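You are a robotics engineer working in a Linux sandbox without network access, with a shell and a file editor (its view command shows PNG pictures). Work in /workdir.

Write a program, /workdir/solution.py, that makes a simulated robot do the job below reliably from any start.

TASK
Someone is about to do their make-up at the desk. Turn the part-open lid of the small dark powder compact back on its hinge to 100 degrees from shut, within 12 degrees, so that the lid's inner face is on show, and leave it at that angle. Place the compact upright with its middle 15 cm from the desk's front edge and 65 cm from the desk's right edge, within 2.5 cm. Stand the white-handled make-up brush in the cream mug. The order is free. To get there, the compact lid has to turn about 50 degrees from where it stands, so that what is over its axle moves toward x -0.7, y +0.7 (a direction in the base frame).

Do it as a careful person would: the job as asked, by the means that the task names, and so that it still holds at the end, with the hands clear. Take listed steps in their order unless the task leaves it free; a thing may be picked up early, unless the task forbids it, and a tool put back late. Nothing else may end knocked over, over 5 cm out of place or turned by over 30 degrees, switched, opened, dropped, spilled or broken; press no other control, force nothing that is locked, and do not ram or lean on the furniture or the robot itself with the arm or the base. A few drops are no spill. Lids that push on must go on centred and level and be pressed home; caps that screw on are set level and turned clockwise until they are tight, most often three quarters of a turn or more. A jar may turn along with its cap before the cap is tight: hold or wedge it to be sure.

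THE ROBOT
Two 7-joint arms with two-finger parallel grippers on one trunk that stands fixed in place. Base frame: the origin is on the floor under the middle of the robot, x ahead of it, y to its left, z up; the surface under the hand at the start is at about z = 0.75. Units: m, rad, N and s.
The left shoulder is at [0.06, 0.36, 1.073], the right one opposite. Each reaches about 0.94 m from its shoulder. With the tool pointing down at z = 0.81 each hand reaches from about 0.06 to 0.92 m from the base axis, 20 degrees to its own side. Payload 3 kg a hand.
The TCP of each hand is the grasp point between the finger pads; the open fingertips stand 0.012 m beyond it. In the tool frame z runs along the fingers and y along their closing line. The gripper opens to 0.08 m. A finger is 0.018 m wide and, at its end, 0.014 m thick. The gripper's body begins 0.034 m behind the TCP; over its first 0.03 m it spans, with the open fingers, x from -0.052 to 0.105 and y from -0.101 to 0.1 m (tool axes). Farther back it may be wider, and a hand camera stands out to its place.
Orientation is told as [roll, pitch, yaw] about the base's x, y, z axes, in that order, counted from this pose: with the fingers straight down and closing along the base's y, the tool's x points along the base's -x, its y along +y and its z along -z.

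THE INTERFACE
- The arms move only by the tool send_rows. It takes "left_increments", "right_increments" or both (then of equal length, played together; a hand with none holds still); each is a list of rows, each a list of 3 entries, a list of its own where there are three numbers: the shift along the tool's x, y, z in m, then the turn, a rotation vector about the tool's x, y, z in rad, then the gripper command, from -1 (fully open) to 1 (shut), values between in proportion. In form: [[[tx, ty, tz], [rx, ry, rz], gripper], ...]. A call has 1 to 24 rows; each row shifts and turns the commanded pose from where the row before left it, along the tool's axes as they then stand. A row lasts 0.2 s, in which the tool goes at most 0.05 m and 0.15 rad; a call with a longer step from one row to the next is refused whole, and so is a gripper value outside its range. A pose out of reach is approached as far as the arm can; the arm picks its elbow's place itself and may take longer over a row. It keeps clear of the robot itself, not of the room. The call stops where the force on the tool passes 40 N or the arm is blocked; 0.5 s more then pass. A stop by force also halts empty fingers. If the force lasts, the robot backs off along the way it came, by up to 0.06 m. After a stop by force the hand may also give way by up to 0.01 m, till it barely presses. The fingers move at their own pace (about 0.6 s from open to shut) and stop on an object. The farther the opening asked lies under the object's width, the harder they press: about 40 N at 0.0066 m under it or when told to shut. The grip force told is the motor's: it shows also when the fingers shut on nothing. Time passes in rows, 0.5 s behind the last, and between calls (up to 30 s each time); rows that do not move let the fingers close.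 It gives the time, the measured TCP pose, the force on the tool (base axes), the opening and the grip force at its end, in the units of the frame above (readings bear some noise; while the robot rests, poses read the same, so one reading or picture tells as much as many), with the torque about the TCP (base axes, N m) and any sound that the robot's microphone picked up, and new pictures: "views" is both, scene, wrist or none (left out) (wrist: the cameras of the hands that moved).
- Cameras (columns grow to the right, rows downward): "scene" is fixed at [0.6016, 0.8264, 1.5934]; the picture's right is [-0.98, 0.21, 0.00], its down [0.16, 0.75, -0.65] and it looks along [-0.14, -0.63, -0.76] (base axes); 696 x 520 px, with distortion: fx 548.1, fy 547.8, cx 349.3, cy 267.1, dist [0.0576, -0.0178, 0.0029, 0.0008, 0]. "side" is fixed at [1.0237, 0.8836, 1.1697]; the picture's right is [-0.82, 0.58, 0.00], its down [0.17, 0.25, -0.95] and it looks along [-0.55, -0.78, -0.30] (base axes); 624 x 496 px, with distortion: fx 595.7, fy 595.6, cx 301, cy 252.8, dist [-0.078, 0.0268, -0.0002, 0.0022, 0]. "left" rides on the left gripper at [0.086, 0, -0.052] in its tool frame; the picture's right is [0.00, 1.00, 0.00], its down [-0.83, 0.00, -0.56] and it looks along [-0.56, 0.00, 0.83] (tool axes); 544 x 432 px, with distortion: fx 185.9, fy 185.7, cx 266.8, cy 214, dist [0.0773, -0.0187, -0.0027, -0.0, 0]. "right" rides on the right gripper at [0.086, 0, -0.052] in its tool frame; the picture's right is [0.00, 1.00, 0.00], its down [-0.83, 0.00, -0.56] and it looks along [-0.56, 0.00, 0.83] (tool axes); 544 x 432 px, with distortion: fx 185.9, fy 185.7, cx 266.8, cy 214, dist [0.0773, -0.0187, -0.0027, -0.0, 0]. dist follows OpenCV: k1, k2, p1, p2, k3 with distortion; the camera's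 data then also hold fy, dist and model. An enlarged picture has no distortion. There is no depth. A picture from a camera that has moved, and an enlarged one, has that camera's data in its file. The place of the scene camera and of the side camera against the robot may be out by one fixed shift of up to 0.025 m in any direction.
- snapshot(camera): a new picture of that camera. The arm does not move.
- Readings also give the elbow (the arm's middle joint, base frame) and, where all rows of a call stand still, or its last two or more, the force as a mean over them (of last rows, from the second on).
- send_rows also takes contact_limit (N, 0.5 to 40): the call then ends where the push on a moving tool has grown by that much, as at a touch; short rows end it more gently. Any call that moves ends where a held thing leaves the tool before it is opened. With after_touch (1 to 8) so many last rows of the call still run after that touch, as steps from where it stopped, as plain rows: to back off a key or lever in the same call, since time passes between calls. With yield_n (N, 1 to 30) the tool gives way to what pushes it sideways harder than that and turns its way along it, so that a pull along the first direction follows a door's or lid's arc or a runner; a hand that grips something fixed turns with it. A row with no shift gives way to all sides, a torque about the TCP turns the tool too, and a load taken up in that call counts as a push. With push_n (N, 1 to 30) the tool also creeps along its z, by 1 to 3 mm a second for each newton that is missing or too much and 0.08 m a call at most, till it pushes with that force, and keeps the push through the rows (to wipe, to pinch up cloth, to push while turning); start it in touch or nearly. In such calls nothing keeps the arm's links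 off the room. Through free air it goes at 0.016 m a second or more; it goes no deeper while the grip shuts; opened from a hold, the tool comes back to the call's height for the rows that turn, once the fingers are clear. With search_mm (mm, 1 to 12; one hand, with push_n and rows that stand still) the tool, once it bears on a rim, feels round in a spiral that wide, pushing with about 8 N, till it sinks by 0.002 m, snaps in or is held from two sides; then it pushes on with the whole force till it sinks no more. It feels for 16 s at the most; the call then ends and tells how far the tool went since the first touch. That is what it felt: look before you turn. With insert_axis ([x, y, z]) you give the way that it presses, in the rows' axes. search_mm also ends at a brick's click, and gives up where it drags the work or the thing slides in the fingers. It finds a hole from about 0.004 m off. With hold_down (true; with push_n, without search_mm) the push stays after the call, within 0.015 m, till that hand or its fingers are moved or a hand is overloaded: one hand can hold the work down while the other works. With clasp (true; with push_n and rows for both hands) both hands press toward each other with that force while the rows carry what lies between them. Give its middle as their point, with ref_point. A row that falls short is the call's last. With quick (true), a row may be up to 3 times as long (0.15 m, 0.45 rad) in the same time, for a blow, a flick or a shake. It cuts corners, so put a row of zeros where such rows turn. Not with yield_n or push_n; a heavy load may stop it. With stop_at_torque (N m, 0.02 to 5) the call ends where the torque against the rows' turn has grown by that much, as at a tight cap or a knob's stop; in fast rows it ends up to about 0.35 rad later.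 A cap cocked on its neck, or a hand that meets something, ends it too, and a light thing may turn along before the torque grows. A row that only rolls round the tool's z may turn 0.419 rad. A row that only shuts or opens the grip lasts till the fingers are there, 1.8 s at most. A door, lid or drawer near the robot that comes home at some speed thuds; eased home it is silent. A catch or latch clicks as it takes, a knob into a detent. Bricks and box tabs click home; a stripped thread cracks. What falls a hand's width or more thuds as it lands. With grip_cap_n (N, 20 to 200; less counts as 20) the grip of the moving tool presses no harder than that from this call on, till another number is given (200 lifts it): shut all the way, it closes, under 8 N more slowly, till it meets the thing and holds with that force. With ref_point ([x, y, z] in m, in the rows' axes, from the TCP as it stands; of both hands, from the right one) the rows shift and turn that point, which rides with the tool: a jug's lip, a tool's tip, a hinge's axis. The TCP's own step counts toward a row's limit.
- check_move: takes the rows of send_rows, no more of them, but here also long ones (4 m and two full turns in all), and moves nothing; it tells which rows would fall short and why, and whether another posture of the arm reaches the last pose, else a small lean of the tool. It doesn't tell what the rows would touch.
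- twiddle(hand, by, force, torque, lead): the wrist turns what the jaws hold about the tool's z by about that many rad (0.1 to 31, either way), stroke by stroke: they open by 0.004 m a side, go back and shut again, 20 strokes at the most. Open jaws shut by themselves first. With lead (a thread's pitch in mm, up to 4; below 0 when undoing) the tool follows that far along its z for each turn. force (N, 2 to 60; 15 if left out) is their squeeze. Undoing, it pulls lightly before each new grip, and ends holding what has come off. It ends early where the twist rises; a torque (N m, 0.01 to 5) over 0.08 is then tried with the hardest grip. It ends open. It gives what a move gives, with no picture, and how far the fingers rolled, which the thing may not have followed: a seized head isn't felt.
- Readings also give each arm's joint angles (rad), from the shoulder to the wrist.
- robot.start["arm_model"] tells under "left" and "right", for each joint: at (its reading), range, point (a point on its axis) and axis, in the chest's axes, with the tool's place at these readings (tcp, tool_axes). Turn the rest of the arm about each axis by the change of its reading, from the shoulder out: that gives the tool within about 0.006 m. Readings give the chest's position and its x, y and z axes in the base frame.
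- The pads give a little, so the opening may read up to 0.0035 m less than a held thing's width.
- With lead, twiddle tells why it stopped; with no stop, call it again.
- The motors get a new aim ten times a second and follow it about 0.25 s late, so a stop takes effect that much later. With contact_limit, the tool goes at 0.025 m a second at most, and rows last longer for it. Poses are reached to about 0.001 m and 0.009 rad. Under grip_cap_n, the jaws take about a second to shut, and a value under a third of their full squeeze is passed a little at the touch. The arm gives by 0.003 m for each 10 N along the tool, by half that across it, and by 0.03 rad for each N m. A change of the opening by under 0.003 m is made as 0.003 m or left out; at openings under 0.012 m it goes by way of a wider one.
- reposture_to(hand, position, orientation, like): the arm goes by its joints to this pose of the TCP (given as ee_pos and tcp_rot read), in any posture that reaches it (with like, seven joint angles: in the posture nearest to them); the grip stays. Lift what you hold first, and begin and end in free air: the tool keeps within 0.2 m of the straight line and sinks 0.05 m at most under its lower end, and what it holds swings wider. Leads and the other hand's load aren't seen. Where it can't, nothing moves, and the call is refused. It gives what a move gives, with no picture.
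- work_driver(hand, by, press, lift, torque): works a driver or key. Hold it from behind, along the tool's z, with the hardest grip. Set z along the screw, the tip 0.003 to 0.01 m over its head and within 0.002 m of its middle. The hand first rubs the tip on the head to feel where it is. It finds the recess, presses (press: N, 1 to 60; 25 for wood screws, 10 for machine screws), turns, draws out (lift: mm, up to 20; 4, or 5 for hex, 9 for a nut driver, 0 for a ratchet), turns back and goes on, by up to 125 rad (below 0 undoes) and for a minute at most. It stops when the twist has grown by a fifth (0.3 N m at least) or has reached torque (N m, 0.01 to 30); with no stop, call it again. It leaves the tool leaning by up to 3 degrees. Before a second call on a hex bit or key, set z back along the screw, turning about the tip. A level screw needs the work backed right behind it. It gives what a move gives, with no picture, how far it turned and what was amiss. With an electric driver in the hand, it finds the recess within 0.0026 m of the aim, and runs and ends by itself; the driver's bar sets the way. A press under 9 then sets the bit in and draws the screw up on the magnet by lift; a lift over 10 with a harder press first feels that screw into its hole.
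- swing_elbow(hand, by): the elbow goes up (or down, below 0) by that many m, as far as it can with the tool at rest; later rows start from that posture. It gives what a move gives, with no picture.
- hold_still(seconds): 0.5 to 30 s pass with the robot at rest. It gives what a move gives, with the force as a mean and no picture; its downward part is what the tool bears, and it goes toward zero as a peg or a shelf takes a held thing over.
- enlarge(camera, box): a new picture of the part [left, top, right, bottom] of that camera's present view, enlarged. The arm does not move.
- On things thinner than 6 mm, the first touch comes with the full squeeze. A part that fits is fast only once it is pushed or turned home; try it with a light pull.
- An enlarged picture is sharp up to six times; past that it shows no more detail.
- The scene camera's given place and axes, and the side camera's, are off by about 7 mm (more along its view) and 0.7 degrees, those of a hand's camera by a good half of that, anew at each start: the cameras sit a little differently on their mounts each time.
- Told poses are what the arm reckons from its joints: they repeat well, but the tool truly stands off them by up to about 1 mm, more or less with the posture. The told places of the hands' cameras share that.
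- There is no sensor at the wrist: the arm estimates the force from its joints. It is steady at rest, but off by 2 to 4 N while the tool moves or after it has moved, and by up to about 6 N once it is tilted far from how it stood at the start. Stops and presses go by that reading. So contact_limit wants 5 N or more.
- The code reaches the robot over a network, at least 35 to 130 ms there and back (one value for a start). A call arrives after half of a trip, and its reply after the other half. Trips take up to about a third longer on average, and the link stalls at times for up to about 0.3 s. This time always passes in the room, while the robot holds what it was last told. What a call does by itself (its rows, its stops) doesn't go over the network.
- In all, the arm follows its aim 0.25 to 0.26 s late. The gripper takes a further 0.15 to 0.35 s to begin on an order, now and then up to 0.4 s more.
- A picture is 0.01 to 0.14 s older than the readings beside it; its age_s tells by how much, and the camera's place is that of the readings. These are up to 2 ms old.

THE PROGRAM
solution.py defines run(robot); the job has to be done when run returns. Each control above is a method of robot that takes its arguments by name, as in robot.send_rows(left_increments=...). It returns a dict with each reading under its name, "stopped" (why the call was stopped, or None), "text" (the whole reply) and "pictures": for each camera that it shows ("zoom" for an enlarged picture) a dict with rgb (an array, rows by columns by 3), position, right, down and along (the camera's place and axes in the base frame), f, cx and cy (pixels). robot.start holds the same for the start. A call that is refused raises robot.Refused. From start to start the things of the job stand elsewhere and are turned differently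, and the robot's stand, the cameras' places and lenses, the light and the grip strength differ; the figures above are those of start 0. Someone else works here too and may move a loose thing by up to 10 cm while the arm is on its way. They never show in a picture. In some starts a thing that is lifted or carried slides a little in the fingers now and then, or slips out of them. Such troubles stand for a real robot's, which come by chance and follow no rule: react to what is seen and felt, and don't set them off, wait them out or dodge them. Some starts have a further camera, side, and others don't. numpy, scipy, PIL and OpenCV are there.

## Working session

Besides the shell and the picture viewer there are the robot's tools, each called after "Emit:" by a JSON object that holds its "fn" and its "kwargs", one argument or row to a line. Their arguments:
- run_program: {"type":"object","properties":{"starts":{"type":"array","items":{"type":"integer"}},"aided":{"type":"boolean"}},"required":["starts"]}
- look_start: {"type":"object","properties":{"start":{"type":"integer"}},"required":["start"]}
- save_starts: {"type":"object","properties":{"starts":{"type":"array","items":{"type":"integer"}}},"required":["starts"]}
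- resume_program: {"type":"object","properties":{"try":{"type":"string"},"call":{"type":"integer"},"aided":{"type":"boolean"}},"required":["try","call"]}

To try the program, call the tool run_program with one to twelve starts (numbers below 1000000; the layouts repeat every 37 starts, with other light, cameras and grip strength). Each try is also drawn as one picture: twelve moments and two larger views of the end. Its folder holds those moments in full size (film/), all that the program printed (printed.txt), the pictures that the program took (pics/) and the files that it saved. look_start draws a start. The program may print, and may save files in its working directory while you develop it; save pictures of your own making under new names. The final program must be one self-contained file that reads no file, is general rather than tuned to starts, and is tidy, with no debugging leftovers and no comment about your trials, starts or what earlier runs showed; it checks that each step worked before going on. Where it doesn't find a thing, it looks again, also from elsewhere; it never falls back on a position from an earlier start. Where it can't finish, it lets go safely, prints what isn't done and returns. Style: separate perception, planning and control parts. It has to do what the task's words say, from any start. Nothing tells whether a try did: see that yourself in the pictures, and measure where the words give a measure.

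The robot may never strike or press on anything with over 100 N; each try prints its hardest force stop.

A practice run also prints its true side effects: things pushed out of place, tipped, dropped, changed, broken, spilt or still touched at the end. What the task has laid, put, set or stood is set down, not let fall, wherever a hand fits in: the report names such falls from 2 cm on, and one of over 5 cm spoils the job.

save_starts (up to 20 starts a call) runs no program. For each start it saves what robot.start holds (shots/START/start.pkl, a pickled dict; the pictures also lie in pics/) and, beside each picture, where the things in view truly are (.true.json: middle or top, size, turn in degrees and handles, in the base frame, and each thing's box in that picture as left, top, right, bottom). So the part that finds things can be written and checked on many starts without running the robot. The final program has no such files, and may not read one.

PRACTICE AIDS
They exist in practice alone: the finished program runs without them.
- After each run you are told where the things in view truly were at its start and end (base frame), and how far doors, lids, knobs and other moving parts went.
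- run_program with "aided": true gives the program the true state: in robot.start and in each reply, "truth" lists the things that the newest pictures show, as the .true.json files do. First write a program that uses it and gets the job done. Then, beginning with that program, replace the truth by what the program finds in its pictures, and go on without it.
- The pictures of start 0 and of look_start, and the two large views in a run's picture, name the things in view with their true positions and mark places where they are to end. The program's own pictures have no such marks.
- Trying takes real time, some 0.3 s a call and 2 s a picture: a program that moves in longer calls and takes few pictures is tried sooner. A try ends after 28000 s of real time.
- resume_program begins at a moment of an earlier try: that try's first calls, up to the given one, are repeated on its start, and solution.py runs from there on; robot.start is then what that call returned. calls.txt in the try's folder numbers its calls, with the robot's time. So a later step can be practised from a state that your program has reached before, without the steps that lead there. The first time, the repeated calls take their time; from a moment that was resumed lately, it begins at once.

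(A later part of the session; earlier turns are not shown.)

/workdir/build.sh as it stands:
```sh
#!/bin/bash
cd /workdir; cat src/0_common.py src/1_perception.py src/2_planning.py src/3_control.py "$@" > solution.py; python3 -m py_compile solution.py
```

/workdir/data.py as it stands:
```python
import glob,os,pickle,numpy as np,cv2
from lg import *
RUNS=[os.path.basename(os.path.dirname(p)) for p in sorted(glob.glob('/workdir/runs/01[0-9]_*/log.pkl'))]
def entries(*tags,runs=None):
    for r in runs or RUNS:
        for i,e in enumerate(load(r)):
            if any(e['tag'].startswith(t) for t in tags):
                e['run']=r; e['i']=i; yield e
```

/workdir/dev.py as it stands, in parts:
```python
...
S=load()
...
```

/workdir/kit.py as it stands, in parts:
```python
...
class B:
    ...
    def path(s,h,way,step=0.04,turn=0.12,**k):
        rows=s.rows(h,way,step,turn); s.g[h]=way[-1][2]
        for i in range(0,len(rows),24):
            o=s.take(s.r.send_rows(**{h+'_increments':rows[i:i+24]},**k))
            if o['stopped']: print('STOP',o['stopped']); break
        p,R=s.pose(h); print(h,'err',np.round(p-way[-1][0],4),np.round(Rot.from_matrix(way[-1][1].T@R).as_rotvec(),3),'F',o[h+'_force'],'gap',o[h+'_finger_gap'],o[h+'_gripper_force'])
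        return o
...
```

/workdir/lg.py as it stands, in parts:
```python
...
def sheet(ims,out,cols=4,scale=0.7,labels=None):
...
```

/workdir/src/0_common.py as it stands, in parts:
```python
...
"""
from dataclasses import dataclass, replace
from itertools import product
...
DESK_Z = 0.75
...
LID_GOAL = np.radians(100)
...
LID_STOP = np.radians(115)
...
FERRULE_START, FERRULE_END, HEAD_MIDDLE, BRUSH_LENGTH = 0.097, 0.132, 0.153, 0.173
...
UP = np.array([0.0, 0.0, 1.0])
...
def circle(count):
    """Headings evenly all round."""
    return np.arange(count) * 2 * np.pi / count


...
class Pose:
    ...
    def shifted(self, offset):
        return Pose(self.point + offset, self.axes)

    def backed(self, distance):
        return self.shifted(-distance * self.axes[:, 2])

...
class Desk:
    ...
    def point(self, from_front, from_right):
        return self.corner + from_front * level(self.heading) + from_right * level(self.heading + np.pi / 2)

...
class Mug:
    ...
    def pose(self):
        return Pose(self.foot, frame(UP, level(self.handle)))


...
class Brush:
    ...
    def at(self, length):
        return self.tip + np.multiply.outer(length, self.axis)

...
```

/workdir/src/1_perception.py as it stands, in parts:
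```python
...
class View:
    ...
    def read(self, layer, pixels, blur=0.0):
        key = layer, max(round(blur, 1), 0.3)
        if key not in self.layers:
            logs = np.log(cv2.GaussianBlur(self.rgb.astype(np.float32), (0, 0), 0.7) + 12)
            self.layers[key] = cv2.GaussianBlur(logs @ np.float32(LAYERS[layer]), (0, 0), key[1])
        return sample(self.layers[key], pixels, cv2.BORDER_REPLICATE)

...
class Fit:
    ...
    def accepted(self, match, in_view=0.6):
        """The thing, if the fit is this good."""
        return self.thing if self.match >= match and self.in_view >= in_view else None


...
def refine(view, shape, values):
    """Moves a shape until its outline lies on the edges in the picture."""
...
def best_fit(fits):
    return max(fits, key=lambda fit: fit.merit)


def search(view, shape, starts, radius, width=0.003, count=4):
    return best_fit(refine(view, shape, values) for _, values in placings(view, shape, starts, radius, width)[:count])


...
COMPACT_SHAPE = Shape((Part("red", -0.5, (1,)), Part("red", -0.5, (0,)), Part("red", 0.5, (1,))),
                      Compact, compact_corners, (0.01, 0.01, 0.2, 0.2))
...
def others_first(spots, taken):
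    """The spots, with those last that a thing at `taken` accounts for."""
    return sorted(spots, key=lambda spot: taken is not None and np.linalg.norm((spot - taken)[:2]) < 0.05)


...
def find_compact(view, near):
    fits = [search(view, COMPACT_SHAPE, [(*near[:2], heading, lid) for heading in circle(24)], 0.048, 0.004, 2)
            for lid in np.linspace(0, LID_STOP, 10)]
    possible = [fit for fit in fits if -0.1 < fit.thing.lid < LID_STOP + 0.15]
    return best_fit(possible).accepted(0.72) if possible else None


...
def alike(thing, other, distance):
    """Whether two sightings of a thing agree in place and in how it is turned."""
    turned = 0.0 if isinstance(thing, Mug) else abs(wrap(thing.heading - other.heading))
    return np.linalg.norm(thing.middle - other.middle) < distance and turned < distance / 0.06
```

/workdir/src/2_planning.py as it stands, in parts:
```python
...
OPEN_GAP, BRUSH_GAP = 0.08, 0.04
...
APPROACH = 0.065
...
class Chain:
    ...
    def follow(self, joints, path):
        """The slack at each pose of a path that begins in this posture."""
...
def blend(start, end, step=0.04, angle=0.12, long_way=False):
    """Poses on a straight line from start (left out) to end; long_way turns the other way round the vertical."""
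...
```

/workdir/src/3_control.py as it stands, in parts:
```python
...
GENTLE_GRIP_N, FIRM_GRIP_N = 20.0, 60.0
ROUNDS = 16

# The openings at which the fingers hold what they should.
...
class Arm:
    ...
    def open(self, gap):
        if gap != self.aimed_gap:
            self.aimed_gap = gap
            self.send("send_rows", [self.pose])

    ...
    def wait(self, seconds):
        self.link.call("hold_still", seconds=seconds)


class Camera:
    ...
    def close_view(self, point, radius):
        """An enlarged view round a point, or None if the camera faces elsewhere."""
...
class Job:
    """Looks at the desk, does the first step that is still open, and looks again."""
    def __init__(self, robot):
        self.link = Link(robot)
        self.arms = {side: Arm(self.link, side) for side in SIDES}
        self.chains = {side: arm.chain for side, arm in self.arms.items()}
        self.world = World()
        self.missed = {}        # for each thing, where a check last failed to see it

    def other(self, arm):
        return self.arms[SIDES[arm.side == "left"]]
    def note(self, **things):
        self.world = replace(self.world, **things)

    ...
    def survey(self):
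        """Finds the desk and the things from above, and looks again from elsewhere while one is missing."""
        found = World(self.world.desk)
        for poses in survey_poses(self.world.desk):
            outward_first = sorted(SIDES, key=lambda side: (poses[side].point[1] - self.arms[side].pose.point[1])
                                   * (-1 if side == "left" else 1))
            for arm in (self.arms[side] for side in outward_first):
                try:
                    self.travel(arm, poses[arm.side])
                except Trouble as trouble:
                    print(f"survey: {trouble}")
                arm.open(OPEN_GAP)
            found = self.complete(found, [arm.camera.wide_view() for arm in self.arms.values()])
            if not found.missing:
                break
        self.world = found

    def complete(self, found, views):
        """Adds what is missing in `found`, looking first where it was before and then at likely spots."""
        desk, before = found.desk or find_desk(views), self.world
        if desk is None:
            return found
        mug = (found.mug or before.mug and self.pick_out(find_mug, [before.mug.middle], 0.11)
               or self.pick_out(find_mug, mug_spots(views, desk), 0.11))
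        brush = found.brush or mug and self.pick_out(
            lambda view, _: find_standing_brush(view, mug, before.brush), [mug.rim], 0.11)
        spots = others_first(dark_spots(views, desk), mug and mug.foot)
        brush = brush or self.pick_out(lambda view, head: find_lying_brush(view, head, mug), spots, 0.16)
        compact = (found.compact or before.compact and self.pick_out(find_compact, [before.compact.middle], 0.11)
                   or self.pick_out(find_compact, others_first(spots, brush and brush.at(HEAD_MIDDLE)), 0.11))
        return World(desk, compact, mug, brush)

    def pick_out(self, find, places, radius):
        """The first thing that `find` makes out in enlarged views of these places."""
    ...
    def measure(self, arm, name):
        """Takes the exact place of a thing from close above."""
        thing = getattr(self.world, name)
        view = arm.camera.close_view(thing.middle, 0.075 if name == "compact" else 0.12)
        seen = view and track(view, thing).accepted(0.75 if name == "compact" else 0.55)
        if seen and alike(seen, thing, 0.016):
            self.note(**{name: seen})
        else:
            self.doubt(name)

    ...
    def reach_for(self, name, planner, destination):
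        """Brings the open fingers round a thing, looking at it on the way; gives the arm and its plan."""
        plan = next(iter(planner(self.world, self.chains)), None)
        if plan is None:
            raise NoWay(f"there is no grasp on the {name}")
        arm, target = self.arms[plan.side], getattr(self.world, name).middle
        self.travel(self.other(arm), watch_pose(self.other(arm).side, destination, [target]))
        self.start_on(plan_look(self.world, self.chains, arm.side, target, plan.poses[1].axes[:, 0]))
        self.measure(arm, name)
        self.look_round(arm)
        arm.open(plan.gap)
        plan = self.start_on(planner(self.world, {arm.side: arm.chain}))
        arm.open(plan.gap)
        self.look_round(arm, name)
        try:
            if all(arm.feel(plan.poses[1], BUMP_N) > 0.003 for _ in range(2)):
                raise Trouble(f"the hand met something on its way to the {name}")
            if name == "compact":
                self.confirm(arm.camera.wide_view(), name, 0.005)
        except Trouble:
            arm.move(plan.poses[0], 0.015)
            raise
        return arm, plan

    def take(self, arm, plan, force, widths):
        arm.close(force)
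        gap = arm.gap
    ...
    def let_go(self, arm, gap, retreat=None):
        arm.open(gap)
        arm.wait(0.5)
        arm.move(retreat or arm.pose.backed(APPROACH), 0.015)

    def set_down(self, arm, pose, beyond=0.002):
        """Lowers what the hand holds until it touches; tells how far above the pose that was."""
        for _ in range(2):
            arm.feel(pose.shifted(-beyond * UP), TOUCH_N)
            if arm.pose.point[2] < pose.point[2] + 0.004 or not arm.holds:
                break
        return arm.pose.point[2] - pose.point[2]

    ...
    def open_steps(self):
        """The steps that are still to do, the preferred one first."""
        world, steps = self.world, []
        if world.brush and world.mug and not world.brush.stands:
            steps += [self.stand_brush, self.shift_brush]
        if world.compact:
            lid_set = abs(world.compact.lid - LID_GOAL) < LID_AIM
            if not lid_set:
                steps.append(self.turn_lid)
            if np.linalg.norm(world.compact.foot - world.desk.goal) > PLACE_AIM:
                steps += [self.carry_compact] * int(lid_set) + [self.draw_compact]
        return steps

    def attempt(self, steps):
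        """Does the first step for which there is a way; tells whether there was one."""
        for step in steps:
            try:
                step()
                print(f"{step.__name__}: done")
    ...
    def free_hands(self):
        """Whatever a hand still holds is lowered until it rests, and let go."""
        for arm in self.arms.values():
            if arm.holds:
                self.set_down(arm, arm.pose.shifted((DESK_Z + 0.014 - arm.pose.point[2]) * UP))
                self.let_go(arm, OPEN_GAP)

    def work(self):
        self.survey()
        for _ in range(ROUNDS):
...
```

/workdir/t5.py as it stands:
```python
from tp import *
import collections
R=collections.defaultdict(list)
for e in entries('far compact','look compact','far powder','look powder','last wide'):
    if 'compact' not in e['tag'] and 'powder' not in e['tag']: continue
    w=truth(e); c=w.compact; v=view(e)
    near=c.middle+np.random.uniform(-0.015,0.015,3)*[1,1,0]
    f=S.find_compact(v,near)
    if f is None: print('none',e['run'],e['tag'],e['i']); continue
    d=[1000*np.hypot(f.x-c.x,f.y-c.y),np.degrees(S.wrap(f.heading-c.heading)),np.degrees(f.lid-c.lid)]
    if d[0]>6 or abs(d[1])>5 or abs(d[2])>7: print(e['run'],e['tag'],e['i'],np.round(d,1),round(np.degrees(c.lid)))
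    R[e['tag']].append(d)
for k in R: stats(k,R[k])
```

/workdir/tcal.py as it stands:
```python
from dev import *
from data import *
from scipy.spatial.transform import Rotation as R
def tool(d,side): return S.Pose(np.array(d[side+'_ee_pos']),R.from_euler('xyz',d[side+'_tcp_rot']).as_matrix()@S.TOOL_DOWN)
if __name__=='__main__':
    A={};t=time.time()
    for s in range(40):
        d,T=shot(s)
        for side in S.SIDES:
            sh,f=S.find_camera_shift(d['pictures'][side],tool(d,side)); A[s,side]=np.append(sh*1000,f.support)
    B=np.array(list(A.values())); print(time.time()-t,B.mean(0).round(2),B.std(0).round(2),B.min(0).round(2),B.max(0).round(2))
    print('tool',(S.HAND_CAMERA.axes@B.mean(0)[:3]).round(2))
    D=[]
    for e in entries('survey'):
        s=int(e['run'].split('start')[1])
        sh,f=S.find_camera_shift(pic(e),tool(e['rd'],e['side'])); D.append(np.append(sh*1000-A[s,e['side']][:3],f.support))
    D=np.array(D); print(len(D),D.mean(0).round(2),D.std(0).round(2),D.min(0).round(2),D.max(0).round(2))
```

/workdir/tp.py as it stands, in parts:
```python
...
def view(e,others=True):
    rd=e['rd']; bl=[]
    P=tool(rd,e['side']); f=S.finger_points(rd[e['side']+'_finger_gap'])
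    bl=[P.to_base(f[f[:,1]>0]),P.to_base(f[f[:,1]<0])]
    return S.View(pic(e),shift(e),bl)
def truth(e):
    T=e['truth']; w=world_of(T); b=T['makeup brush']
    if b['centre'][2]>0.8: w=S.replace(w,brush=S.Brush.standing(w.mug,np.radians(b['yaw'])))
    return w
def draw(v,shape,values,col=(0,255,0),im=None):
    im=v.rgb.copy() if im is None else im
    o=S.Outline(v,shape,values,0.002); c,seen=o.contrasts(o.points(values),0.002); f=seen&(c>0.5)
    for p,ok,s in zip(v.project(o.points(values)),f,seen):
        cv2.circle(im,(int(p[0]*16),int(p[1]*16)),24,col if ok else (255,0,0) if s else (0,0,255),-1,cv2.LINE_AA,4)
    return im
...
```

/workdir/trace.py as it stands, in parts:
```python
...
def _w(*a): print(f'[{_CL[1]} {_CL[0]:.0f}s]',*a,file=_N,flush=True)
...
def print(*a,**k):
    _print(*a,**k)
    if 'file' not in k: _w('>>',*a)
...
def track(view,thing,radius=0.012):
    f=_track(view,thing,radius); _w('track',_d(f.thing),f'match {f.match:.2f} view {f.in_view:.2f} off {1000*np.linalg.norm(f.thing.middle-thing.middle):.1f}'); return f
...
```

```bash
cd /workdir && cat > /tmp/a.py <<'E'
import sys; sys.path.insert(0,'/workdir')
from tp import *
ims=[];lab=[]
for run,i in (('010_start5',2),('012_start9',35)):
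  e=[x for x in entries('',runs=[run]) if x['i']==i][0]; v=view(e); c=truth(e).compact; near=c.middle
  t0=time.time()
  for lid in np.radians(np.linspace(0,112.5,10)):
    f=S.search(v,S.COMPACT_SHAPE,[(*near[:2],h,lid) for h in S.circle(24)],0.048,0.004,2)
    t=f.thing; val=np.array([t.x,t.y,t.heading,t.lid])
    print(np.degrees(lid),val[:2].round(4),np.degrees(val[2:]).round(1),round(f.match,2),round(f.merit,1))
    if lid<0.7: ims.append(draw(v,S.COMPACT_SHAPE,val)); lab.append(f'{np.degrees(t.lid):.0f} {f.merit:.0f}')
  print(time.time()-t0)
  f=S.refine(v,S.COMPACT_SHAPE,np.array([c.x,c.y,c.heading,c.lid]));print(f);t=f.thing
  ims.append(draw(v,S.COMPACT_SHAPE,np.array([t.x,t.y,t.heading,t.lid]))); lab.append('true')
sheet(ims,'s',cols=5,scale=0.7,labels=lab)
E
python3 /tmp/a.py
```

```text
0.0 [ 0.7858 -0.1737] [25.1 17.9] 0.97 52.8
12.5 [ 0.7861 -0.174 ] [295.1  14.6] 0.93 53.1
25.0 [ 0.7861 -0.174 ] [295.   14.8] 0.93 53.6
37.5 [ 0.7851 -0.172 ] [115.   26.6] 0.81 45.2
50.0 [ 0.785  -0.1719] [115.1  27.9] 0.82 46.4
62.50000000000001 [ 0.7852 -0.1722] [204.9  54.8] 0.71 49.9
75.0 [ 0.786  -0.1739] [204.8  77.7] 0.53 23.2
87.5 [ 0.786  -0.1739] [204.8  78.4] 0.53 23.3
100.0 [ 0.786  -0.1739] [204.8  77. ] 0.54 23.7
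112.5 [ 0.786  -0.1739] [204.5 113.2] 0.55 26.1
2.622162103652954
Fit(thing=Compact(x=np.float64(0.7862968431764867), y=np.float64(-0.1744890067178899), heading=np.float64(0.459870276939248), lid=np.float64(0.9387941205830631)), match=np.float64(0.9730047557664954), in_view=np.float64(0.7076923076923077), merit=np.float64(52.71643753051758))
0.0 [ 0.6541 -0.0967] [-2.9 -9.3] 0.71 31.4
12.5 [ 0.654  -0.0959] [-2.6 -9.8] 0.76 37.5
25.0 [ 0.6544 -0.0956] [355.6  23.9] 0.85 93.5
37.5 [ 0.6543 -0.0956] [-3.6 92.4] 0.78 80.1
50.0 [ 0.6544 -0.0951] [ -1.  111.8] 0.81 82.9
62.50000000000001 [ 0.6544 -0.0951] [ -0.9 112.8] 0.81 83.2
75.0 [ 0.6543 -0.0961] [357.9 111.8] 0.81 81.8
87.5 [ 0.6545 -0.0952] [ -1.1 111.9] 0.81 82.9
100.0 [ 0.6543 -0.095 ] [ -0.8 112.3] 0.81 83.0
112.5 [ 0.6545 -0.095 ] [ -0.8 113. ] 0.81 82.9
3.145702600479126
Fit(thing=Compact(x=np.float64(0.6543153505337428), y=np.float64(-0.09588249145750842), heading=np.float64(-0.03354444756883149), lid=np.float64(1.947605711516175)), match=np.float64(0.7969350277208814), in_view=np.float64(0.8360655737704918), merit=np.float64(80.9747456550598))
```

View /workdir/v/s.png

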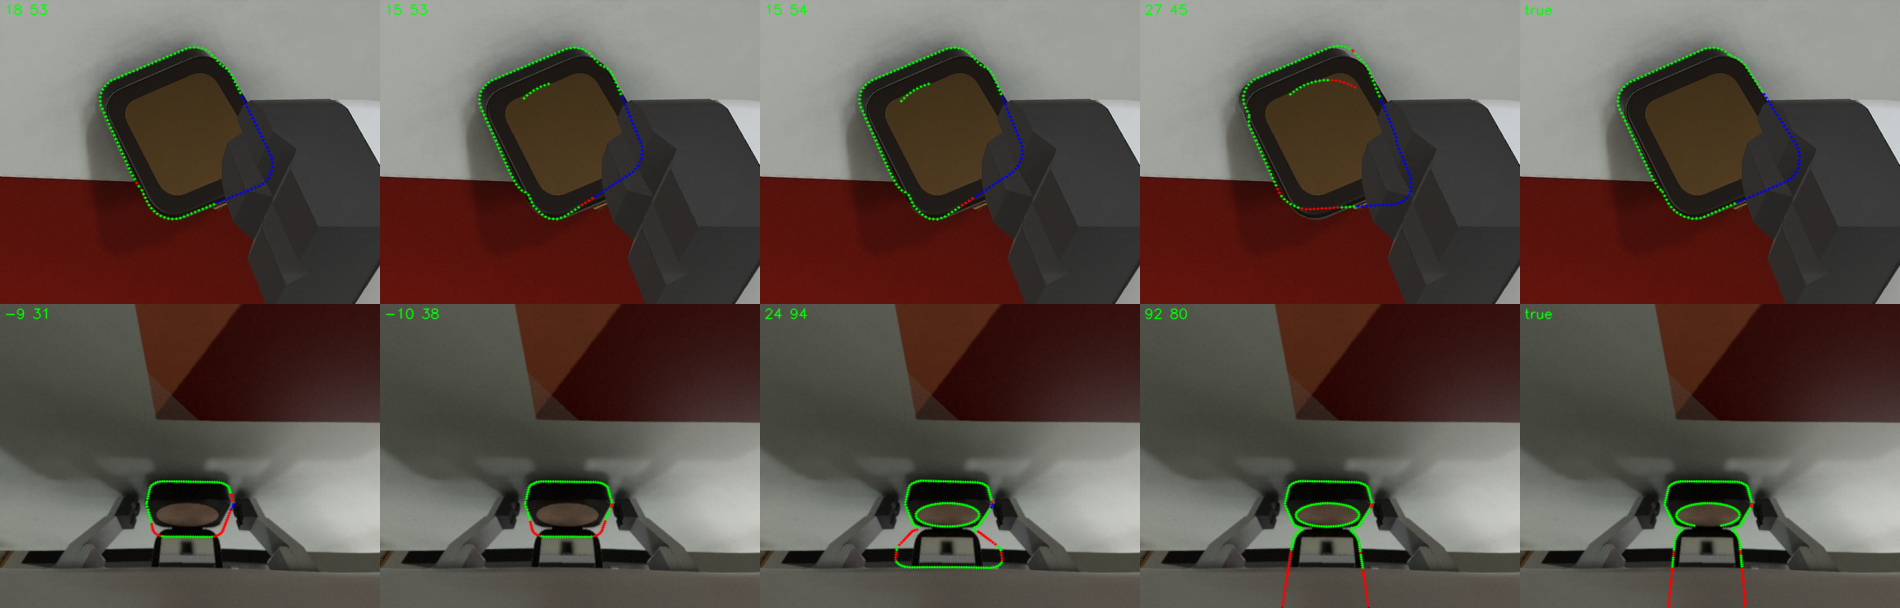

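```bash
cd /workdir && cat > ed.py <<'E'
def sub(f,a,b):
    f={'c':'src/0_common.py','p':'src/1_perception.py','l':'src/2_planning.py','k':'src/3_control.py'}.get(f,f)
    s=open('/workdir/'+f).read(); assert s.count(a)==1,(f,a,s.count(a)); open('/workdir/'+f,'w').write(s.replace(a,b))
E
python3 - <<'E'
from ed import sub
sub('p','''def find_compact(view, near):
    fits = [search(view, COMPACT_SHAPE, [(*near[:2], heading, lid) for heading in circle(24)], 0.048, 0.004, 2)
            for lid in np.linspace(0, LID_STOP, 10)]
    possible = [fit for fit in fits if -0.1 < fit.thing.lid < LID_STOP + 0.15]
    return best_fit(possible).accepted(0.72) if possible else None
''','''def find_compact(view, near, known=None):
    """Where the outline leaves the lid's angle in doubt, the angle that it was last `known` to have decides."""
    def search_at(lid, count):
        return search(view, COMPACT_SHAPE, [(*near[:2], heading, lid) for heading in circle(24)], 0.048, 0.004, count)

    expected = known.lid if known else LID_START
    fits = [search_at(expected, 5)]
    if fits[0].match < 0.93 or abs(fits[0].thing.lid - expected) > 0.15:
        fits += [search_at(lid, 2) for lid in np.linspace(0, LID_STOP, 9)]
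    fit = max(fits, key=lambda fit: fit.merit - 15 * abs(fit.thing.lid - expected))
    return fit.accepted(0.72) if -0.1 < fit.thing.lid < LID_STOP + 0.15 else None
''')
sub('c','''LID_GOAL = np.radians(100)
''','''LID_START, LID_GOAL = np.radians(50), np.radians(100)
''')
E
sed -i 's/f=S.find_compact(v,near)/f=S.find_compact(v,near,S.replace(c,lid=np.radians(50 if c.lid<1.3 else 100)))/; s/,.last wide.):/):/' t5.py; time python3 t5.py
```

```text
far compact      65 mean [ 2.67 -0.12 -0.1 ] sd [1.39 0.61 1.  ] 
      min [ 0.17 -1.32 -3.74] max [5.25 1.44 3.87]
look compact     32 mean [ 1.36 -0.03 -0.13] sd [0.77 0.92 0.59] 
      min [ 0.27 -2.07 -1.81] max [3.59 2.9  0.97]
real	1m34.667s
user	1m34.008s
sys	0m0.657s
```

```bash
cd /workdir && python3 - <<'E'
from ed import sub
sub('k','''        compact = (found.compact or before.compact and self.pick_out(find_compact, [before.compact.middle], 0.11)
                   or self.pick_out(find_compact, others_first(spots, brush and brush.at(HEAD_MIDDLE)), 0.11))
''','''        spots = ([before.compact.middle] if before.compact else []) + others_first(spots, brush and brush.at(HEAD_MIDDLE))
        compact = found.compact or self.pick_out(lambda view, near: find_compact(view, near, before.compact), spots, 0.11)
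''')
sub('k','''        view = arm.camera.close_view(thing.middle, 0.075 if name == "compact" else 0.12)
        seen = view and track(view, thing).accepted(0.75 if name == "compact" else 0.55)
        if seen and alike(seen, thing, 0.016):
            self.note(**{name: seen})
''','''        if name == "compact":
            view = arm.camera.close_view(thing.middle, 0.085)
            seen = view and find_compact(view, thing.middle, thing)
        else:
            view = arm.camera.close_view(thing.middle, 0.12)
            seen = view and track(view, thing).accepted(0.55)
        if seen and (name == "compact" or alike(seen, thing, 0.016)):
            self.note(**{name: seen})
''')
sub('k','''ROUNDS = 16
''','''ROUNDS, TRIES_PER_STEP = 16, 5
''')
sub('k','''        self.missed = {}        # for each thing, where a check last failed to see it
''','''        self.missed = {}        # for each thing, where a check last failed to see it
        self.tries = Counter()
''')
sub('c','''from dataclasses import''','''from collections import Counter
from dataclasses import''')
sub('k','''        return steps

    def attempt(self, steps):
        """Does the first step for which there is a way; tells whether there was one."""
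        for step in steps:
            try:
''','''        return [step for step in steps if self.tries[step] < TRIES_PER_STEP]

    def attempt(self, steps):
        """Does the first step for which there is a way; tells whether there was one."""
        for step in steps:
            self.tries[step] += 1
            try:
''')
sub('k','''            if arm.holds:
                self.set_down(arm, arm.pose.shifted((DESK_Z + 0.014 - arm.pose.point[2]) * UP))
                self.let_go(arm, OPEN_GAP)
''','''            if arm.holds:
                self.set_down(arm, arm.pose.shifted((DESK_Z + 0.014 - arm.pose.point[2]) * UP))
                arm.open(OPEN_GAP)
                arm.wait(0.5)
                arm.follow(blend(arm.pose, arm.pose.backed(APPROACH), 0.015))
''')
sub('k','''    except Trouble as trouble:
        print(f"Stopped: {trouble}")
''','''    except Exception as error:
        print(f"Stopped: {error}")
        job.free_hands()
''')
E
cat >> trace.py <<'E'
_work=Job.work
def work(self):
    try: _work(self)
    except Exception:
        import traceback; _w(traceback.format_exc()); raise
Job.work=work
E
./build.sh trace.py
```

```text
(no output)
```

Emit:
{"fn": "run_program", "kwargs": {
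  "starts": [16,17,18,19,20,22,23,24,25,26],
  "aided": true
}}

```text
start 16: the program ran to its end; ended at 164 s after 109 calls; force stops 0; side effects: none; picture: runs/014_start16/film.png
truly, at the start (base frame, m): compact lid middle [0.677, -0.328, 0.791], turned to 49.9 degrees (shut 0.0, open 115.0); powder compact middle [0.691, -0.331, 0.757], turned 78.0 degrees; desk front top [0.62, -0.12, 0.75], turned -90.0 degrees; makeup brush middle [0.612, -0.026, 0.766], turned -1.0 degrees; mug middle [0.677, 0.301, 0.797], turned 128.0 degrees; bedside cabinet middle [1.148, -0.918, 0.25], turned -90.0 degrees
truly, at the end (base frame, m): compact lid middle [0.599, -0.095, 0.795], turned to 98.7 degrees (shut 0.0, open 115.0); powder compact middle [0.637, -0.103, 0.757], turned 78.0 degrees; desk front top [0.62, -0.12, 0.75], turned -90.0 degrees; makeup brush middle [0.699, 0.292, 0.834], turned 26.0 degrees; mug middle [0.677, 0.301, 0.797], turned 128.0 degrees; bedside cabinet middle [1.148, -0.918, 0.25], turned -90.0 degrees; pocket tissue pack middle [0.868, 0.302, 0.761], turned 10.0 degrees; left desk drawer middle [0.69, 0.246, 0.649], slid to 0.0 (shut 0.0, open 0.35); sponge middle [0.58, 0.59, 0.766]
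truly, parts that move: compact lid turns from 0 (shut) to 115 (open) degrees: 49.9 at the start, 49.8 to 98.7 on the way, 98.7 at the end; left desk drawer slides from 0 (shut) to 350 (open) mm: 0 at the start, 0 to 0 on the way, 0 at the end; right desk drawer slides from 0 (shut) to 350 (open) mm: 0 at the start, 0 to 0 on the way, 0 at the end; hand soap pump slides from 0 (shut) to 13 (open) mm: -0 at the start, -0 to -0 on the way, -0 at the end; sprayer button slides from 0 (shut) to 4 (open) mm: -0 at the start, -0 to -0 on the way, -0 at the end
stand_brush: done
turn_lid: done
carry_compact: done
The job is done.

start 17: the program ran to its end; ended at 183 s after 131 calls; force stops 0; side effects: none; picture: runs/014_start17/film.png
truly, at the start (base frame, m): compact lid middle [0.754, -0.002, 0.791], turned to 49.9 degrees (shut 0.0, open 115.0); powder compact middle [0.751, 0.012, 0.757], turned -169.0 degrees; desk front top [0.67, -0.07, 0.75], turned -90.0 degrees; makeup brush middle [0.709, 0.118, 0.766], turned 177.0 degrees; mug middle [0.759, 0.236, 0.797], turned -55.0 degrees
truly, at the end (base frame, m): compact lid middle [0.698, -0.092, 0.795], turned to 99.2 degrees (shut 0.0, open 115.0); powder compact middle [0.689, -0.053, 0.757], turned -168.0 degrees; desk front top [0.67, -0.07, 0.75], turned -90.0 degrees; makeup brush middle [0.762, 0.25, 0.834], turned 6.0 degrees; mug middle [0.759, 0.236, 0.797], turned -55.0 degrees; bedside cabinet middle [1.198, -0.868, 0.25], turned -90.0 degrees; pocket tissue pack middle [0.918, 0.352, 0.761], turned 10.0 degrees; right desk drawer middle [0.74, -0.353, 0.649], slid to 0.0 (shut 0.0, open 0.35); left desk drawer middle [0.74, 0.296, 0.649], slid to 0.0 (shut 0.0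, open 0.35); tissue middle [0.958, 0.179, 0.754], its own corners [[0.91, 0.279, 0.75], [0.879, 0.093, 0.754], [0.938, 0.162, 0.761], [1.047, 0.254, 0.751]], 85% lying open
truly, parts that move: compact lid turns from 0 (shut) to 115 (open) degrees: 49.9 at the start, 49.9 to 99.2 on the way, 99.2 at the end; right desk drawer slides from 0 (shut) to 350 (open) mm: 0 at the start, 0 to 0 on the way, 0 at the end; left desk drawer slides from 0 (shut) to 350 (open) mm: 0 at the start, 0 to 0 on the way, 0 at the end; laptop lid turns from 0 (shut) to 135 (open) degrees: -0 at the start, -0 to -0 on the way, -0 at the end
stand_brush: the mug is not where it was
stand_brush: done
turn_lid: done
carry_compact: done
The job is done.

start 18: the program ran to its end; ended at 176 s after 122 calls; force stops 0; side effects: none; picture: runs/014_start18/film.png
truly, at the start (base frame, m): compact lid middle [0.72, -0.236, 0.791], turned to 49.9 degrees (shut 0.0, open 115.0); powder compact middle [0.708, -0.243, 0.757], turned -58.0 degrees; desk front top [0.62, -0.02, 0.75], turned -90.0 degrees; makeup brush middle [0.73, 0.006, 0.766], turned -79.0 degrees; mug middle [0.563, 0.281, 0.797], turned 50.0 degrees; bedside cabinet middle [1.148, -0.818, 0.25], turned -90.0 degrees
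truly, at the end (base frame, m): compact lid middle [0.677, -0.011, 0.795], turned to 98.6 degrees (shut 0.0, open 115.0); powder compact middle [0.64, 0.002, 0.757], turned -110.0 degrees; desk front top [0.62, -0.02, 0.75], turned -90.0 degrees; makeup brush middle [0.563, 0.266, 0.834], turned 0.0 degrees; mug middle [0.563, 0.281, 0.797], turned 50.0 degrees; bedside cabinet middle [1.148, -0.818, 0.25], turned -90.0 degrees; pocket tissue pack middle [0.868, 0.402, 0.761], turned 10.0 degrees; right desk drawer middle [0.69, -0.303, 0.649], slid to 0.0 (shut 0.0, open 0.35); tissue middle [0.908, 0.229, 0.754], its own corners [[0.86, 0.329, 0.75], [0.829, 0.143, 0.754], [0.888, 0.212, 0.761], [0.997, 0.304, 0.751]], 85% lying open; left desk drawer middle [0.69, 0.346, 0.649], slid to 0.0 (shut 0.0, open 0.35)
truly, parts that move: compact lid turns from 0 (shut) to 115 (open) degrees: 49.9 at the start, 49.7 to 98.7 on the way, 98.6 at the end; right desk drawer slides from 0 (shut) to 350 (open) mm: 0 at the start, 0 to 0 on the way, 0 at the end; left desk drawer slides from 0 (shut) to 350 (open) mm: 0 at the start, 0 to 0 on the way, 0 at the end; laptop lid turns from 0 (shut) to 135 (open) degrees: -0 at the start, -0 to -0 on the way, -0 at the end; sprayer button slides from 0 (shut) to 4 (open) mm: -0 at the start, -0 to -0 on the way, -0 at the end; hand soap pump slides from 0 (shut) to 13 (open) mm: -0 at the start, -0 to -0 on the way, -0 at the end
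stand_brush: done
turn_lid: done
carry_compact: the compact is not where it was
carry_compact: done
The job is done.

start 19: the program ran to its end; ended at 215 s after 143 calls; force stops 0; side effects: none; picture: runs/014_start19/film.png
truly, at the start (base frame, m): compact lid middle [0.64, 0.042, 0.791], turned to 49.9 degrees (shut 0.0, open 115.0); powder compact middle [0.632, 0.031, 0.757], turned -36.0 degrees; desk front top [0.57, -0.07, 0.75], turned -90.0 degrees; makeup brush middle [0.544, 0.201, 0.766], turned -98.0 degrees; mug middle [0.601, 0.348, 0.797], turned 3.0 degrees
truly, at the end (base frame, m): compact lid middle [0.601, -0.011, 0.794], turned to 100.7 degrees (shut 0.0, open 115.0); powder compact middle [0.589, -0.049, 0.757], turned -17.0 degrees; desk front top [0.57, -0.07, 0.75], turned -90.0 degrees; makeup brush middle [0.59, 0.357, 0.834], turned 49.0 degrees; mug middle [0.601, 0.348, 0.797], turned 3.0 degrees; bedside cabinet middle [1.098, -0.868, 0.25], turned -90.0 degrees; pocket tissue pack middle [0.818, 0.352, 0.761], turned 10.0 degrees; right desk drawer middle [0.64, -0.353, 0.649], slid to 0.0 (shut 0.0, open 0.35); left desk drawer middle [0.64, 0.296, 0.649], slid to 0.0 (shut 0.0, open 0.35); tissue middle [0.858, 0.179, 0.754], its own corners [[0.81, 0.279, 0.75], [0.779, 0.093, 0.754], [0.838, 0.162, 0.761], [0.947, 0.254, 0.751]], 85% lying open
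truly, parts that move: compact lid turns from 0 (shut) to 115 (open) degrees: 49.9 at the start, 49.8 to 100.7 on the way, 100.7 at the end; right desk drawer slides from 0 (shut) to 350 (open) mm: 0 at the start, 0 to 0 on the way, 0 at the end; hand soap pump slides from 0 (shut) to 13 (open) mm: -0 at the start, -0 to -0 on the way, -0 at the end; left desk drawer slides from 0 (shut) to 350 (open) mm: 0 at the start, 0 to 0 on the way, 0 at the end; laptop lid turns from 0 (shut) to 135 (open) degrees: -0 at the start, -0 to -0 on the way, -0 at the end
stand_brush: the mug is not where it was
stand_brush: done
turn_lid: done
carry_compact: the compact is not where it was
carry_compact: there is no grasp on the compact
draw_compact: done
The job is done.

start 20: the program ran to its end; ended at 203 s after 134 calls; force stops 0; side effects: none; picture: runs/014_start20/film.png
truly, at the start (base frame, m): compact lid middle [0.715, -0.25, 0.791], turned to 49.9 degrees (shut 0.0, open 115.0); powder compact middle [0.701, -0.248, 0.757], turned -99.0 degrees; desk front top [0.67, -0.07, 0.75], turned -90.0 degrees; makeup brush middle [0.774, -0.001, 0.766], turned 75.0 degrees; mug middle [0.696, 0.302, 0.797], turned 155.0 degrees; bedside cabinet middle [1.198, -0.868, 0.25], turned -90.0 degrees
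truly, at the end (base frame, m): compact lid middle [0.728, -0.057, 0.795], turned to 96.5 degrees (shut 0.0, open 115.0); powder compact middle [0.69, -0.055, 0.757], turned -94.0 degrees; desk front top [0.67, -0.07, 0.75], turned -90.0 degrees; makeup brush middle [0.724, 0.301, 0.834], turned 16.0 degrees; mug middle [0.696, 0.302, 0.797], turned 155.0 degrees; bedside cabinet middle [1.198, -0.868, 0.25], turned -90.0 degrees; pocket tissue pack middle [0.918, 0.352, 0.761], turned 10.0 degrees; left desk drawer middle [0.74, 0.296, 0.649], slid to 0.0 (shut 0.0, open 0.35); right desk drawer middle [0.74, -0.353, 0.649], slid to 0.0 (shut 0.0, open 0.35); tissue middle [0.958, 0.18, 0.754], its own corners [[0.91, 0.279, 0.75], [0.879, 0.093, 0.754], [0.938, 0.162, 0.761], [1.047, 0.254, 0.751]], 85% lying open
truly, parts that move: compact lid turns from 0 (shut) to 115 (open) degrees: 49.9 at the start, 49.3 to 96.5 on the way, 96.5 at the end; left desk drawer slides from 0 (shut) to 350 (open) mm: 0 at the start, 0 to 0 on the way, 0 at the end; right desk drawer slides from 0 (shut) to 350 (open) mm: 0 at the start, 0 to 0 on the way, 0 at the end; laptop lid turns from 0 (shut) to 135 (open) degrees: -0 at the start, -0 to -0 on the way, -0 at the end; sprayer button slides from 0 (shut) to 4 (open) mm: -0 at the start, -0 to -0 on the way, -0 at the end
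stand_brush: done
turn_lid: done
carry_compact: done
carry_compact: done
The job is done.

start 22: the program ran to its end; ended at 167 s after 107 calls; force stops 0; side effects: none; picture: runs/014_start22/film.png
truly, at the start (base frame, m): compact lid middle [0.761, -0.033, 0.791], turned to 49.9 degrees (shut 0.0, open 115.0); powder compact middle [0.756, -0.02, 0.757], turned -158.0 degrees; desk front top [0.67, -0.07, 0.75], turned -90.0 degrees; makeup brush middle [0.682, 0.191, 0.766], turned -21.0 degrees; mug middle [0.751, 0.319, 0.797], turned -97.0 degrees; bedside cabinet middle [1.198, -0.868, 0.25], turned -90.0 degrees
truly, at the end (base frame, m): compact lid middle [0.702, -0.082, 0.795], turned to 97.6 degrees (shut 0.0, open 115.0); powder compact middle [0.688, -0.045, 0.757], turned -158.0 degrees; desk front top [0.67, -0.07, 0.75], turned -90.0 degrees; makeup brush middle [0.762, 0.346, 0.833], turned 30.0 degrees; mug middle [0.751, 0.319, 0.797], turned -97.0 degrees; bedside cabinet middle [1.198, -0.868, 0.25], turned -90.0 degrees; pocket tissue pack middle [0.918, 0.352, 0.761], turned 10.0 degrees; right desk drawer middle [0.74, -0.353, 0.649], slid to 0.0 (shut 0.0, open 0.35); left desk drawer middle [0.74, 0.296, 0.649], slid to 0.0 (shut 0.0, open 0.35); tissue middle [0.958, 0.179, 0.754], its own corners [[0.91, 0.279, 0.75], [0.879, 0.093, 0.754], [0.938, 0.162, 0.761], [1.047, 0.254, 0.751]], 85% lying open
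truly, parts that move: compact lid turns from 0 (shut) to 115 (open) degrees: 49.9 at the start, 49.7 to 97.6 on the way, 97.6 at the end; right desk drawer slides from 0 (shut) to 350 (open) mm: 0 at the start, 0 to 0 on the way, 0 at the end; left desk drawer slides from 0 (shut) to 350 (open) mm: 0 at the start, 0 to 0 on the way, 0 at the end; laptop lid turns from 0 (shut) to 135 (open) degrees: -0 at the start, -0 to -0 on the way, -0 at the end
stand_brush: done
turn_lid: done
carry_compact: done
The job is done.

start 23: the program ran to its end; ended at 164 s after 107 calls; force stops 0; side effects: none; picture: runs/014_start23/film.png
truly, at the start (base frame, m): compact lid middle [0.727, -0.107, 0.791], turned to 49.9 degrees (shut 0.0, open 115.0); powder compact middle [0.721, -0.094, 0.757], turned -154.0 degrees; desk front top [0.62, -0.07, 0.75], turned -90.0 degrees; makeup brush middle [0.639, 0.174, 0.766], turned 118.0 degrees; mug middle [0.633, 0.378, 0.797], turned 128.0 degrees; pocket tissue pack middle [0.868, 0.352, 0.761], turned 10.0 degrees; tissue middle [0.908, 0.179, 0.754], its own corners [[0.86, 0.279, 0.75], [0.829, 0.093, 0.754], [0.888, 0.162, 0.761], [0.997, 0.254, 0.751]], 85% lying open; left desk drawer middle [0.69, 0.296, 0.649], slid to 0.0 (shut 0.0, open 0.35)
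truly, at the end (base frame, m): compact lid middle [0.656, -0.086, 0.795], turned to 98.0 degrees (shut 0.0, open 115.0); powder compact middle [0.639, -0.051, 0.757], turned -154.0 degrees; desk front top [0.62, -0.07, 0.75], turned -90.0 degrees; makeup brush middle [0.655, 0.369, 0.834], turned 23.0 degrees; mug middle [0.633, 0.378, 0.797], turned 128.0 degrees; bedside cabinet middle [1.148, -0.868, 0.25], turned -90.0 degrees; pocket tissue pack middle [0.868, 0.352, 0.761], turned 10.0 degrees; right desk drawer middle [0.69, -0.353, 0.649], slid to 0.0 (shut 0.0, open 0.35); left desk drawer middle [0.69, 0.296, 0.649], slid to 0.0 (shut 0.0, open 0.35); tissue middle [0.908, 0.179, 0.754], its own corners [[0.86, 0.279, 0.75], [0.829, 0.093, 0.754], [0.888, 0.162, 0.761], [0.997, 0.254, 0.751]], 85% lying open
truly, parts that move: compact lid turns from 0 (shut) to 115 (open) degrees: 49.9 at the start, 49.8 to 98.1 on the way, 98 at the end; left desk drawer slides from 0 (shut) to 350 (open) mm: 0 at the start, 0 to 0 on the way, 0 at the end; right desk drawer slides from 0 (shut) to 350 (open) mm: 0 at the start, 0 to 0 on the way, 0 at the end; sprayer button slides from 0 (shut) to 4 (open) mm: -0 at the start, -0 to -0 on the way, -0 at the end; laptop lid turns from 0 (shut) to 135 (open) degrees: -0 at the start, -0 to -0 on the way, -0 at the end
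stand_brush: done
turn_lid: done
carry_compact: done
The job is done.

start 24: the program ran to its end; ended at 150 s after 106 calls; force stops 0; side effects: none; picture: runs/014_start24/film.png
truly, at the start (base frame, m): compact lid middle [0.67, -0.056, 0.791], turned to 49.9 degrees (shut 0.0, open 115.0); powder compact middle [0.682, -0.048, 0.757], turned 122.0 degrees; desk front top [0.57, -0.02, 0.75], turned -90.0 degrees; makeup brush middle [0.577, 0.104, 0.766], turned 173.0 degrees; mug middle [0.475, 0.242, 0.797], turned -86.0 degrees; bedside cabinet middle [1.098, -0.818, 0.25], turned -90.0 degrees
truly, at the end (base frame, m): compact lid middle [0.555, -0.02, 0.795], turned to 98.3 degrees (shut 0.0, open 115.0); powder compact middle [0.588, 0.001, 0.757], turned 122.0 degrees; desk front top [0.57, -0.02, 0.75], turned -90.0 degrees; makeup brush middle [0.479, 0.271, 0.834], turned 70.0 degrees; mug middle [0.475, 0.242, 0.797], turned -86.0 degrees; bedside cabinet middle [1.098, -0.818, 0.25], turned -90.0 degrees; pocket tissue pack middle [0.818, 0.402, 0.761], turned 10.0 degrees; right desk drawer middle [0.64, -0.303, 0.649], slid to 0.0 (shut 0.0, open 0.35); left desk drawer middle [0.64, 0.346, 0.649], slid to 0.0 (shut 0.0, open 0.35); tissue middle [0.858, 0.229, 0.754], its own corners [[0.81, 0.329, 0.75], [0.779, 0.143, 0.754], [0.838, 0.212, 0.761], [0.947, 0.304, 0.751]], 85% lying open
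truly, parts that move: compact lid turns from 0 (shut) to 115 (open) degrees: 49.9 at the start, 49.8 to 98.3 on the way, 98.3 at the end; hand soap pump slides from 0 (shut) to 13 (open) mm: -0 at the start, -0 to -0 on the way, -0 at the end; right desk drawer slides from 0 (shut) to 350 (open) mm: 0 at the start, 0 to 0 on the way, 0 at the end; left desk drawer slides from 0 (shut) to 350 (open) mm: 0 at the start, 0 to 0 on the way, 0 at the end; laptop lid turns from 0 (shut) to 135 (open) degrees: -0 at the start, -0 to -0 on the way, -0 at the end
stand_brush: done
turn_lid: done
carry_compact: done
The job is done.

start 25: the program ran to its end; ended at 146 s after 101 calls; force stops 0; side effects: none; picture: runs/014_start25/film.png
truly, at the start (base frame, m): compact lid middle [0.692, -0.127, 0.791], turned to 49.9 degrees (shut 0.0, open 115.0); powder compact middle [0.68, -0.134, 0.757], turned -61.0 degrees; desk front top [0.62, -0.07, 0.75], turned -90.0 degrees; makeup brush middle [0.572, 0.081, 0.766], turned 141.0 degrees; mug middle [0.563, 0.313, 0.797], turned -157.0 degrees; bedside cabinet middle [1.148, -0.868, 0.25], turned -90.0 degrees
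truly, at the end (base frame, m): compact lid middle [0.675, -0.032, 0.795], turned to 99.1 degrees (shut 0.0, open 115.0); powder compact middle [0.64, -0.051, 0.757], turned -61.0 degrees; desk front top [0.62, -0.07, 0.75], turned -90.0 degrees; makeup brush middle [0.591, 0.325, 0.834], turned 23.0 degrees; mug middle [0.563, 0.313, 0.797], turned -157.0 degrees; bedside cabinet middle [1.148, -0.868, 0.25], turned -90.0 degrees; pocket tissue pack middle [0.868, 0.352, 0.761], turned 10.0 degrees; tissue middle [0.908, 0.179, 0.754], its own corners [[0.86, 0.279, 0.75], [0.829, 0.093, 0.754], [0.888, 0.162, 0.761], [0.997, 0.254, 0.751]], 85% lying open
truly, parts that move: compact lid turns from 0 (shut) to 115 (open) degrees: 49.9 at the start, 49.8 to 100.3 on the way, 99.1 at the end; left desk drawer slides from 0 (shut) to 350 (open) mm: 0 at the start, 0 to 0 on the way, 0 at the end; right desk drawer slides from 0 (shut) to 350 (open) mm: 0 at the start, 0 to 0 on the way, 0 at the end; sprayer button slides from 0 (shut) to 4 (open) mm: -0 at the start, -0 to -0 on the way, -0 at the end
stand_brush: done
turn_lid: done
carry_compact: done
The job is done.

start 26: the program ran to its end; ended at 207 s after 139 calls; force stops 0; side effects: none; picture: runs/014_start26/film.png
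truly, at the start (base frame, m): compact lid middle [0.687, -0.189, 0.791], turned to 49.9 degrees (shut 0.0, open 115.0); powder compact middle [0.701, -0.188, 0.757], turned 95.0 degrees; desk front top [0.67, -0.02, 0.75], turned -90.0 degrees; makeup brush middle [0.687, 0.135, 0.766], turned -134.0 degrees; mug middle [0.67, 0.328, 0.797], turned 31.0 degrees; bedside cabinet middle [1.198, -0.818, 0.25], turned -90.0 degrees
truly, at the end (base frame, m): compact lid middle [0.652, -0.005, 0.795], turned to 98.9 degrees (shut 0.0, open 115.0); powder compact middle [0.691, -0.002, 0.757], turned 95.0 degrees; desk front top [0.67, -0.02, 0.75], turned -90.0 degrees; makeup brush middle [0.666, 0.325, 0.834], turned 24.0 degrees; mug middle [0.67, 0.328, 0.797], turned 31.0 degrees; bedside cabinet middle [1.198, -0.818, 0.25], turned -90.0 degrees; pocket tissue pack middle [0.918, 0.402, 0.761], turned 10.0 degrees; right desk drawer middle [0.74, -0.303, 0.649], slid to 0.0 (shut 0.0, open 0.35); tissue middle [0.958, 0.23, 0.754], its own corners [[0.91, 0.329, 0.75], [0.879, 0.143, 0.754], [0.938, 0.212, 0.761], [1.047, 0.304, 0.751]], 85% lying open; left desk drawer middle [0.74, 0.346, 0.649], slid to 0.0 (shut 0.0, open 0.35); hand soap pump middle [1.076, -0.486, 0.937], slid to -0.0 (shut 0.0, open 0.013)
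truly, parts that move: compact lid turns from 0 (shut) to 115 (open) degrees: 49.9 at the start, 49.8 to 98.9 on the way, 98.9 at the end; right desk drawer slides from 0 (shut) to 350 (open) mm: 0 at the start, 0 to 0 on the way, 0 at the end; left desk drawer slides from 0 (shut) to 350 (open) mm: 0 at the start, 0 to 0 on the way, 0 at the end; hand soap pump slides from 0 (shut) to 13 (open) mm: -0 at the start, -0 to -0 on the way, -0 at the end; sprayer button slides from 0 (shut) to 4 (open) mm: -0 at the start, -0 to -0 on the way, -0 at the end
stand_brush: the mug is not where it was
stand_brush: done
turn_lid: done
carry_compact: done
The job is done.
```

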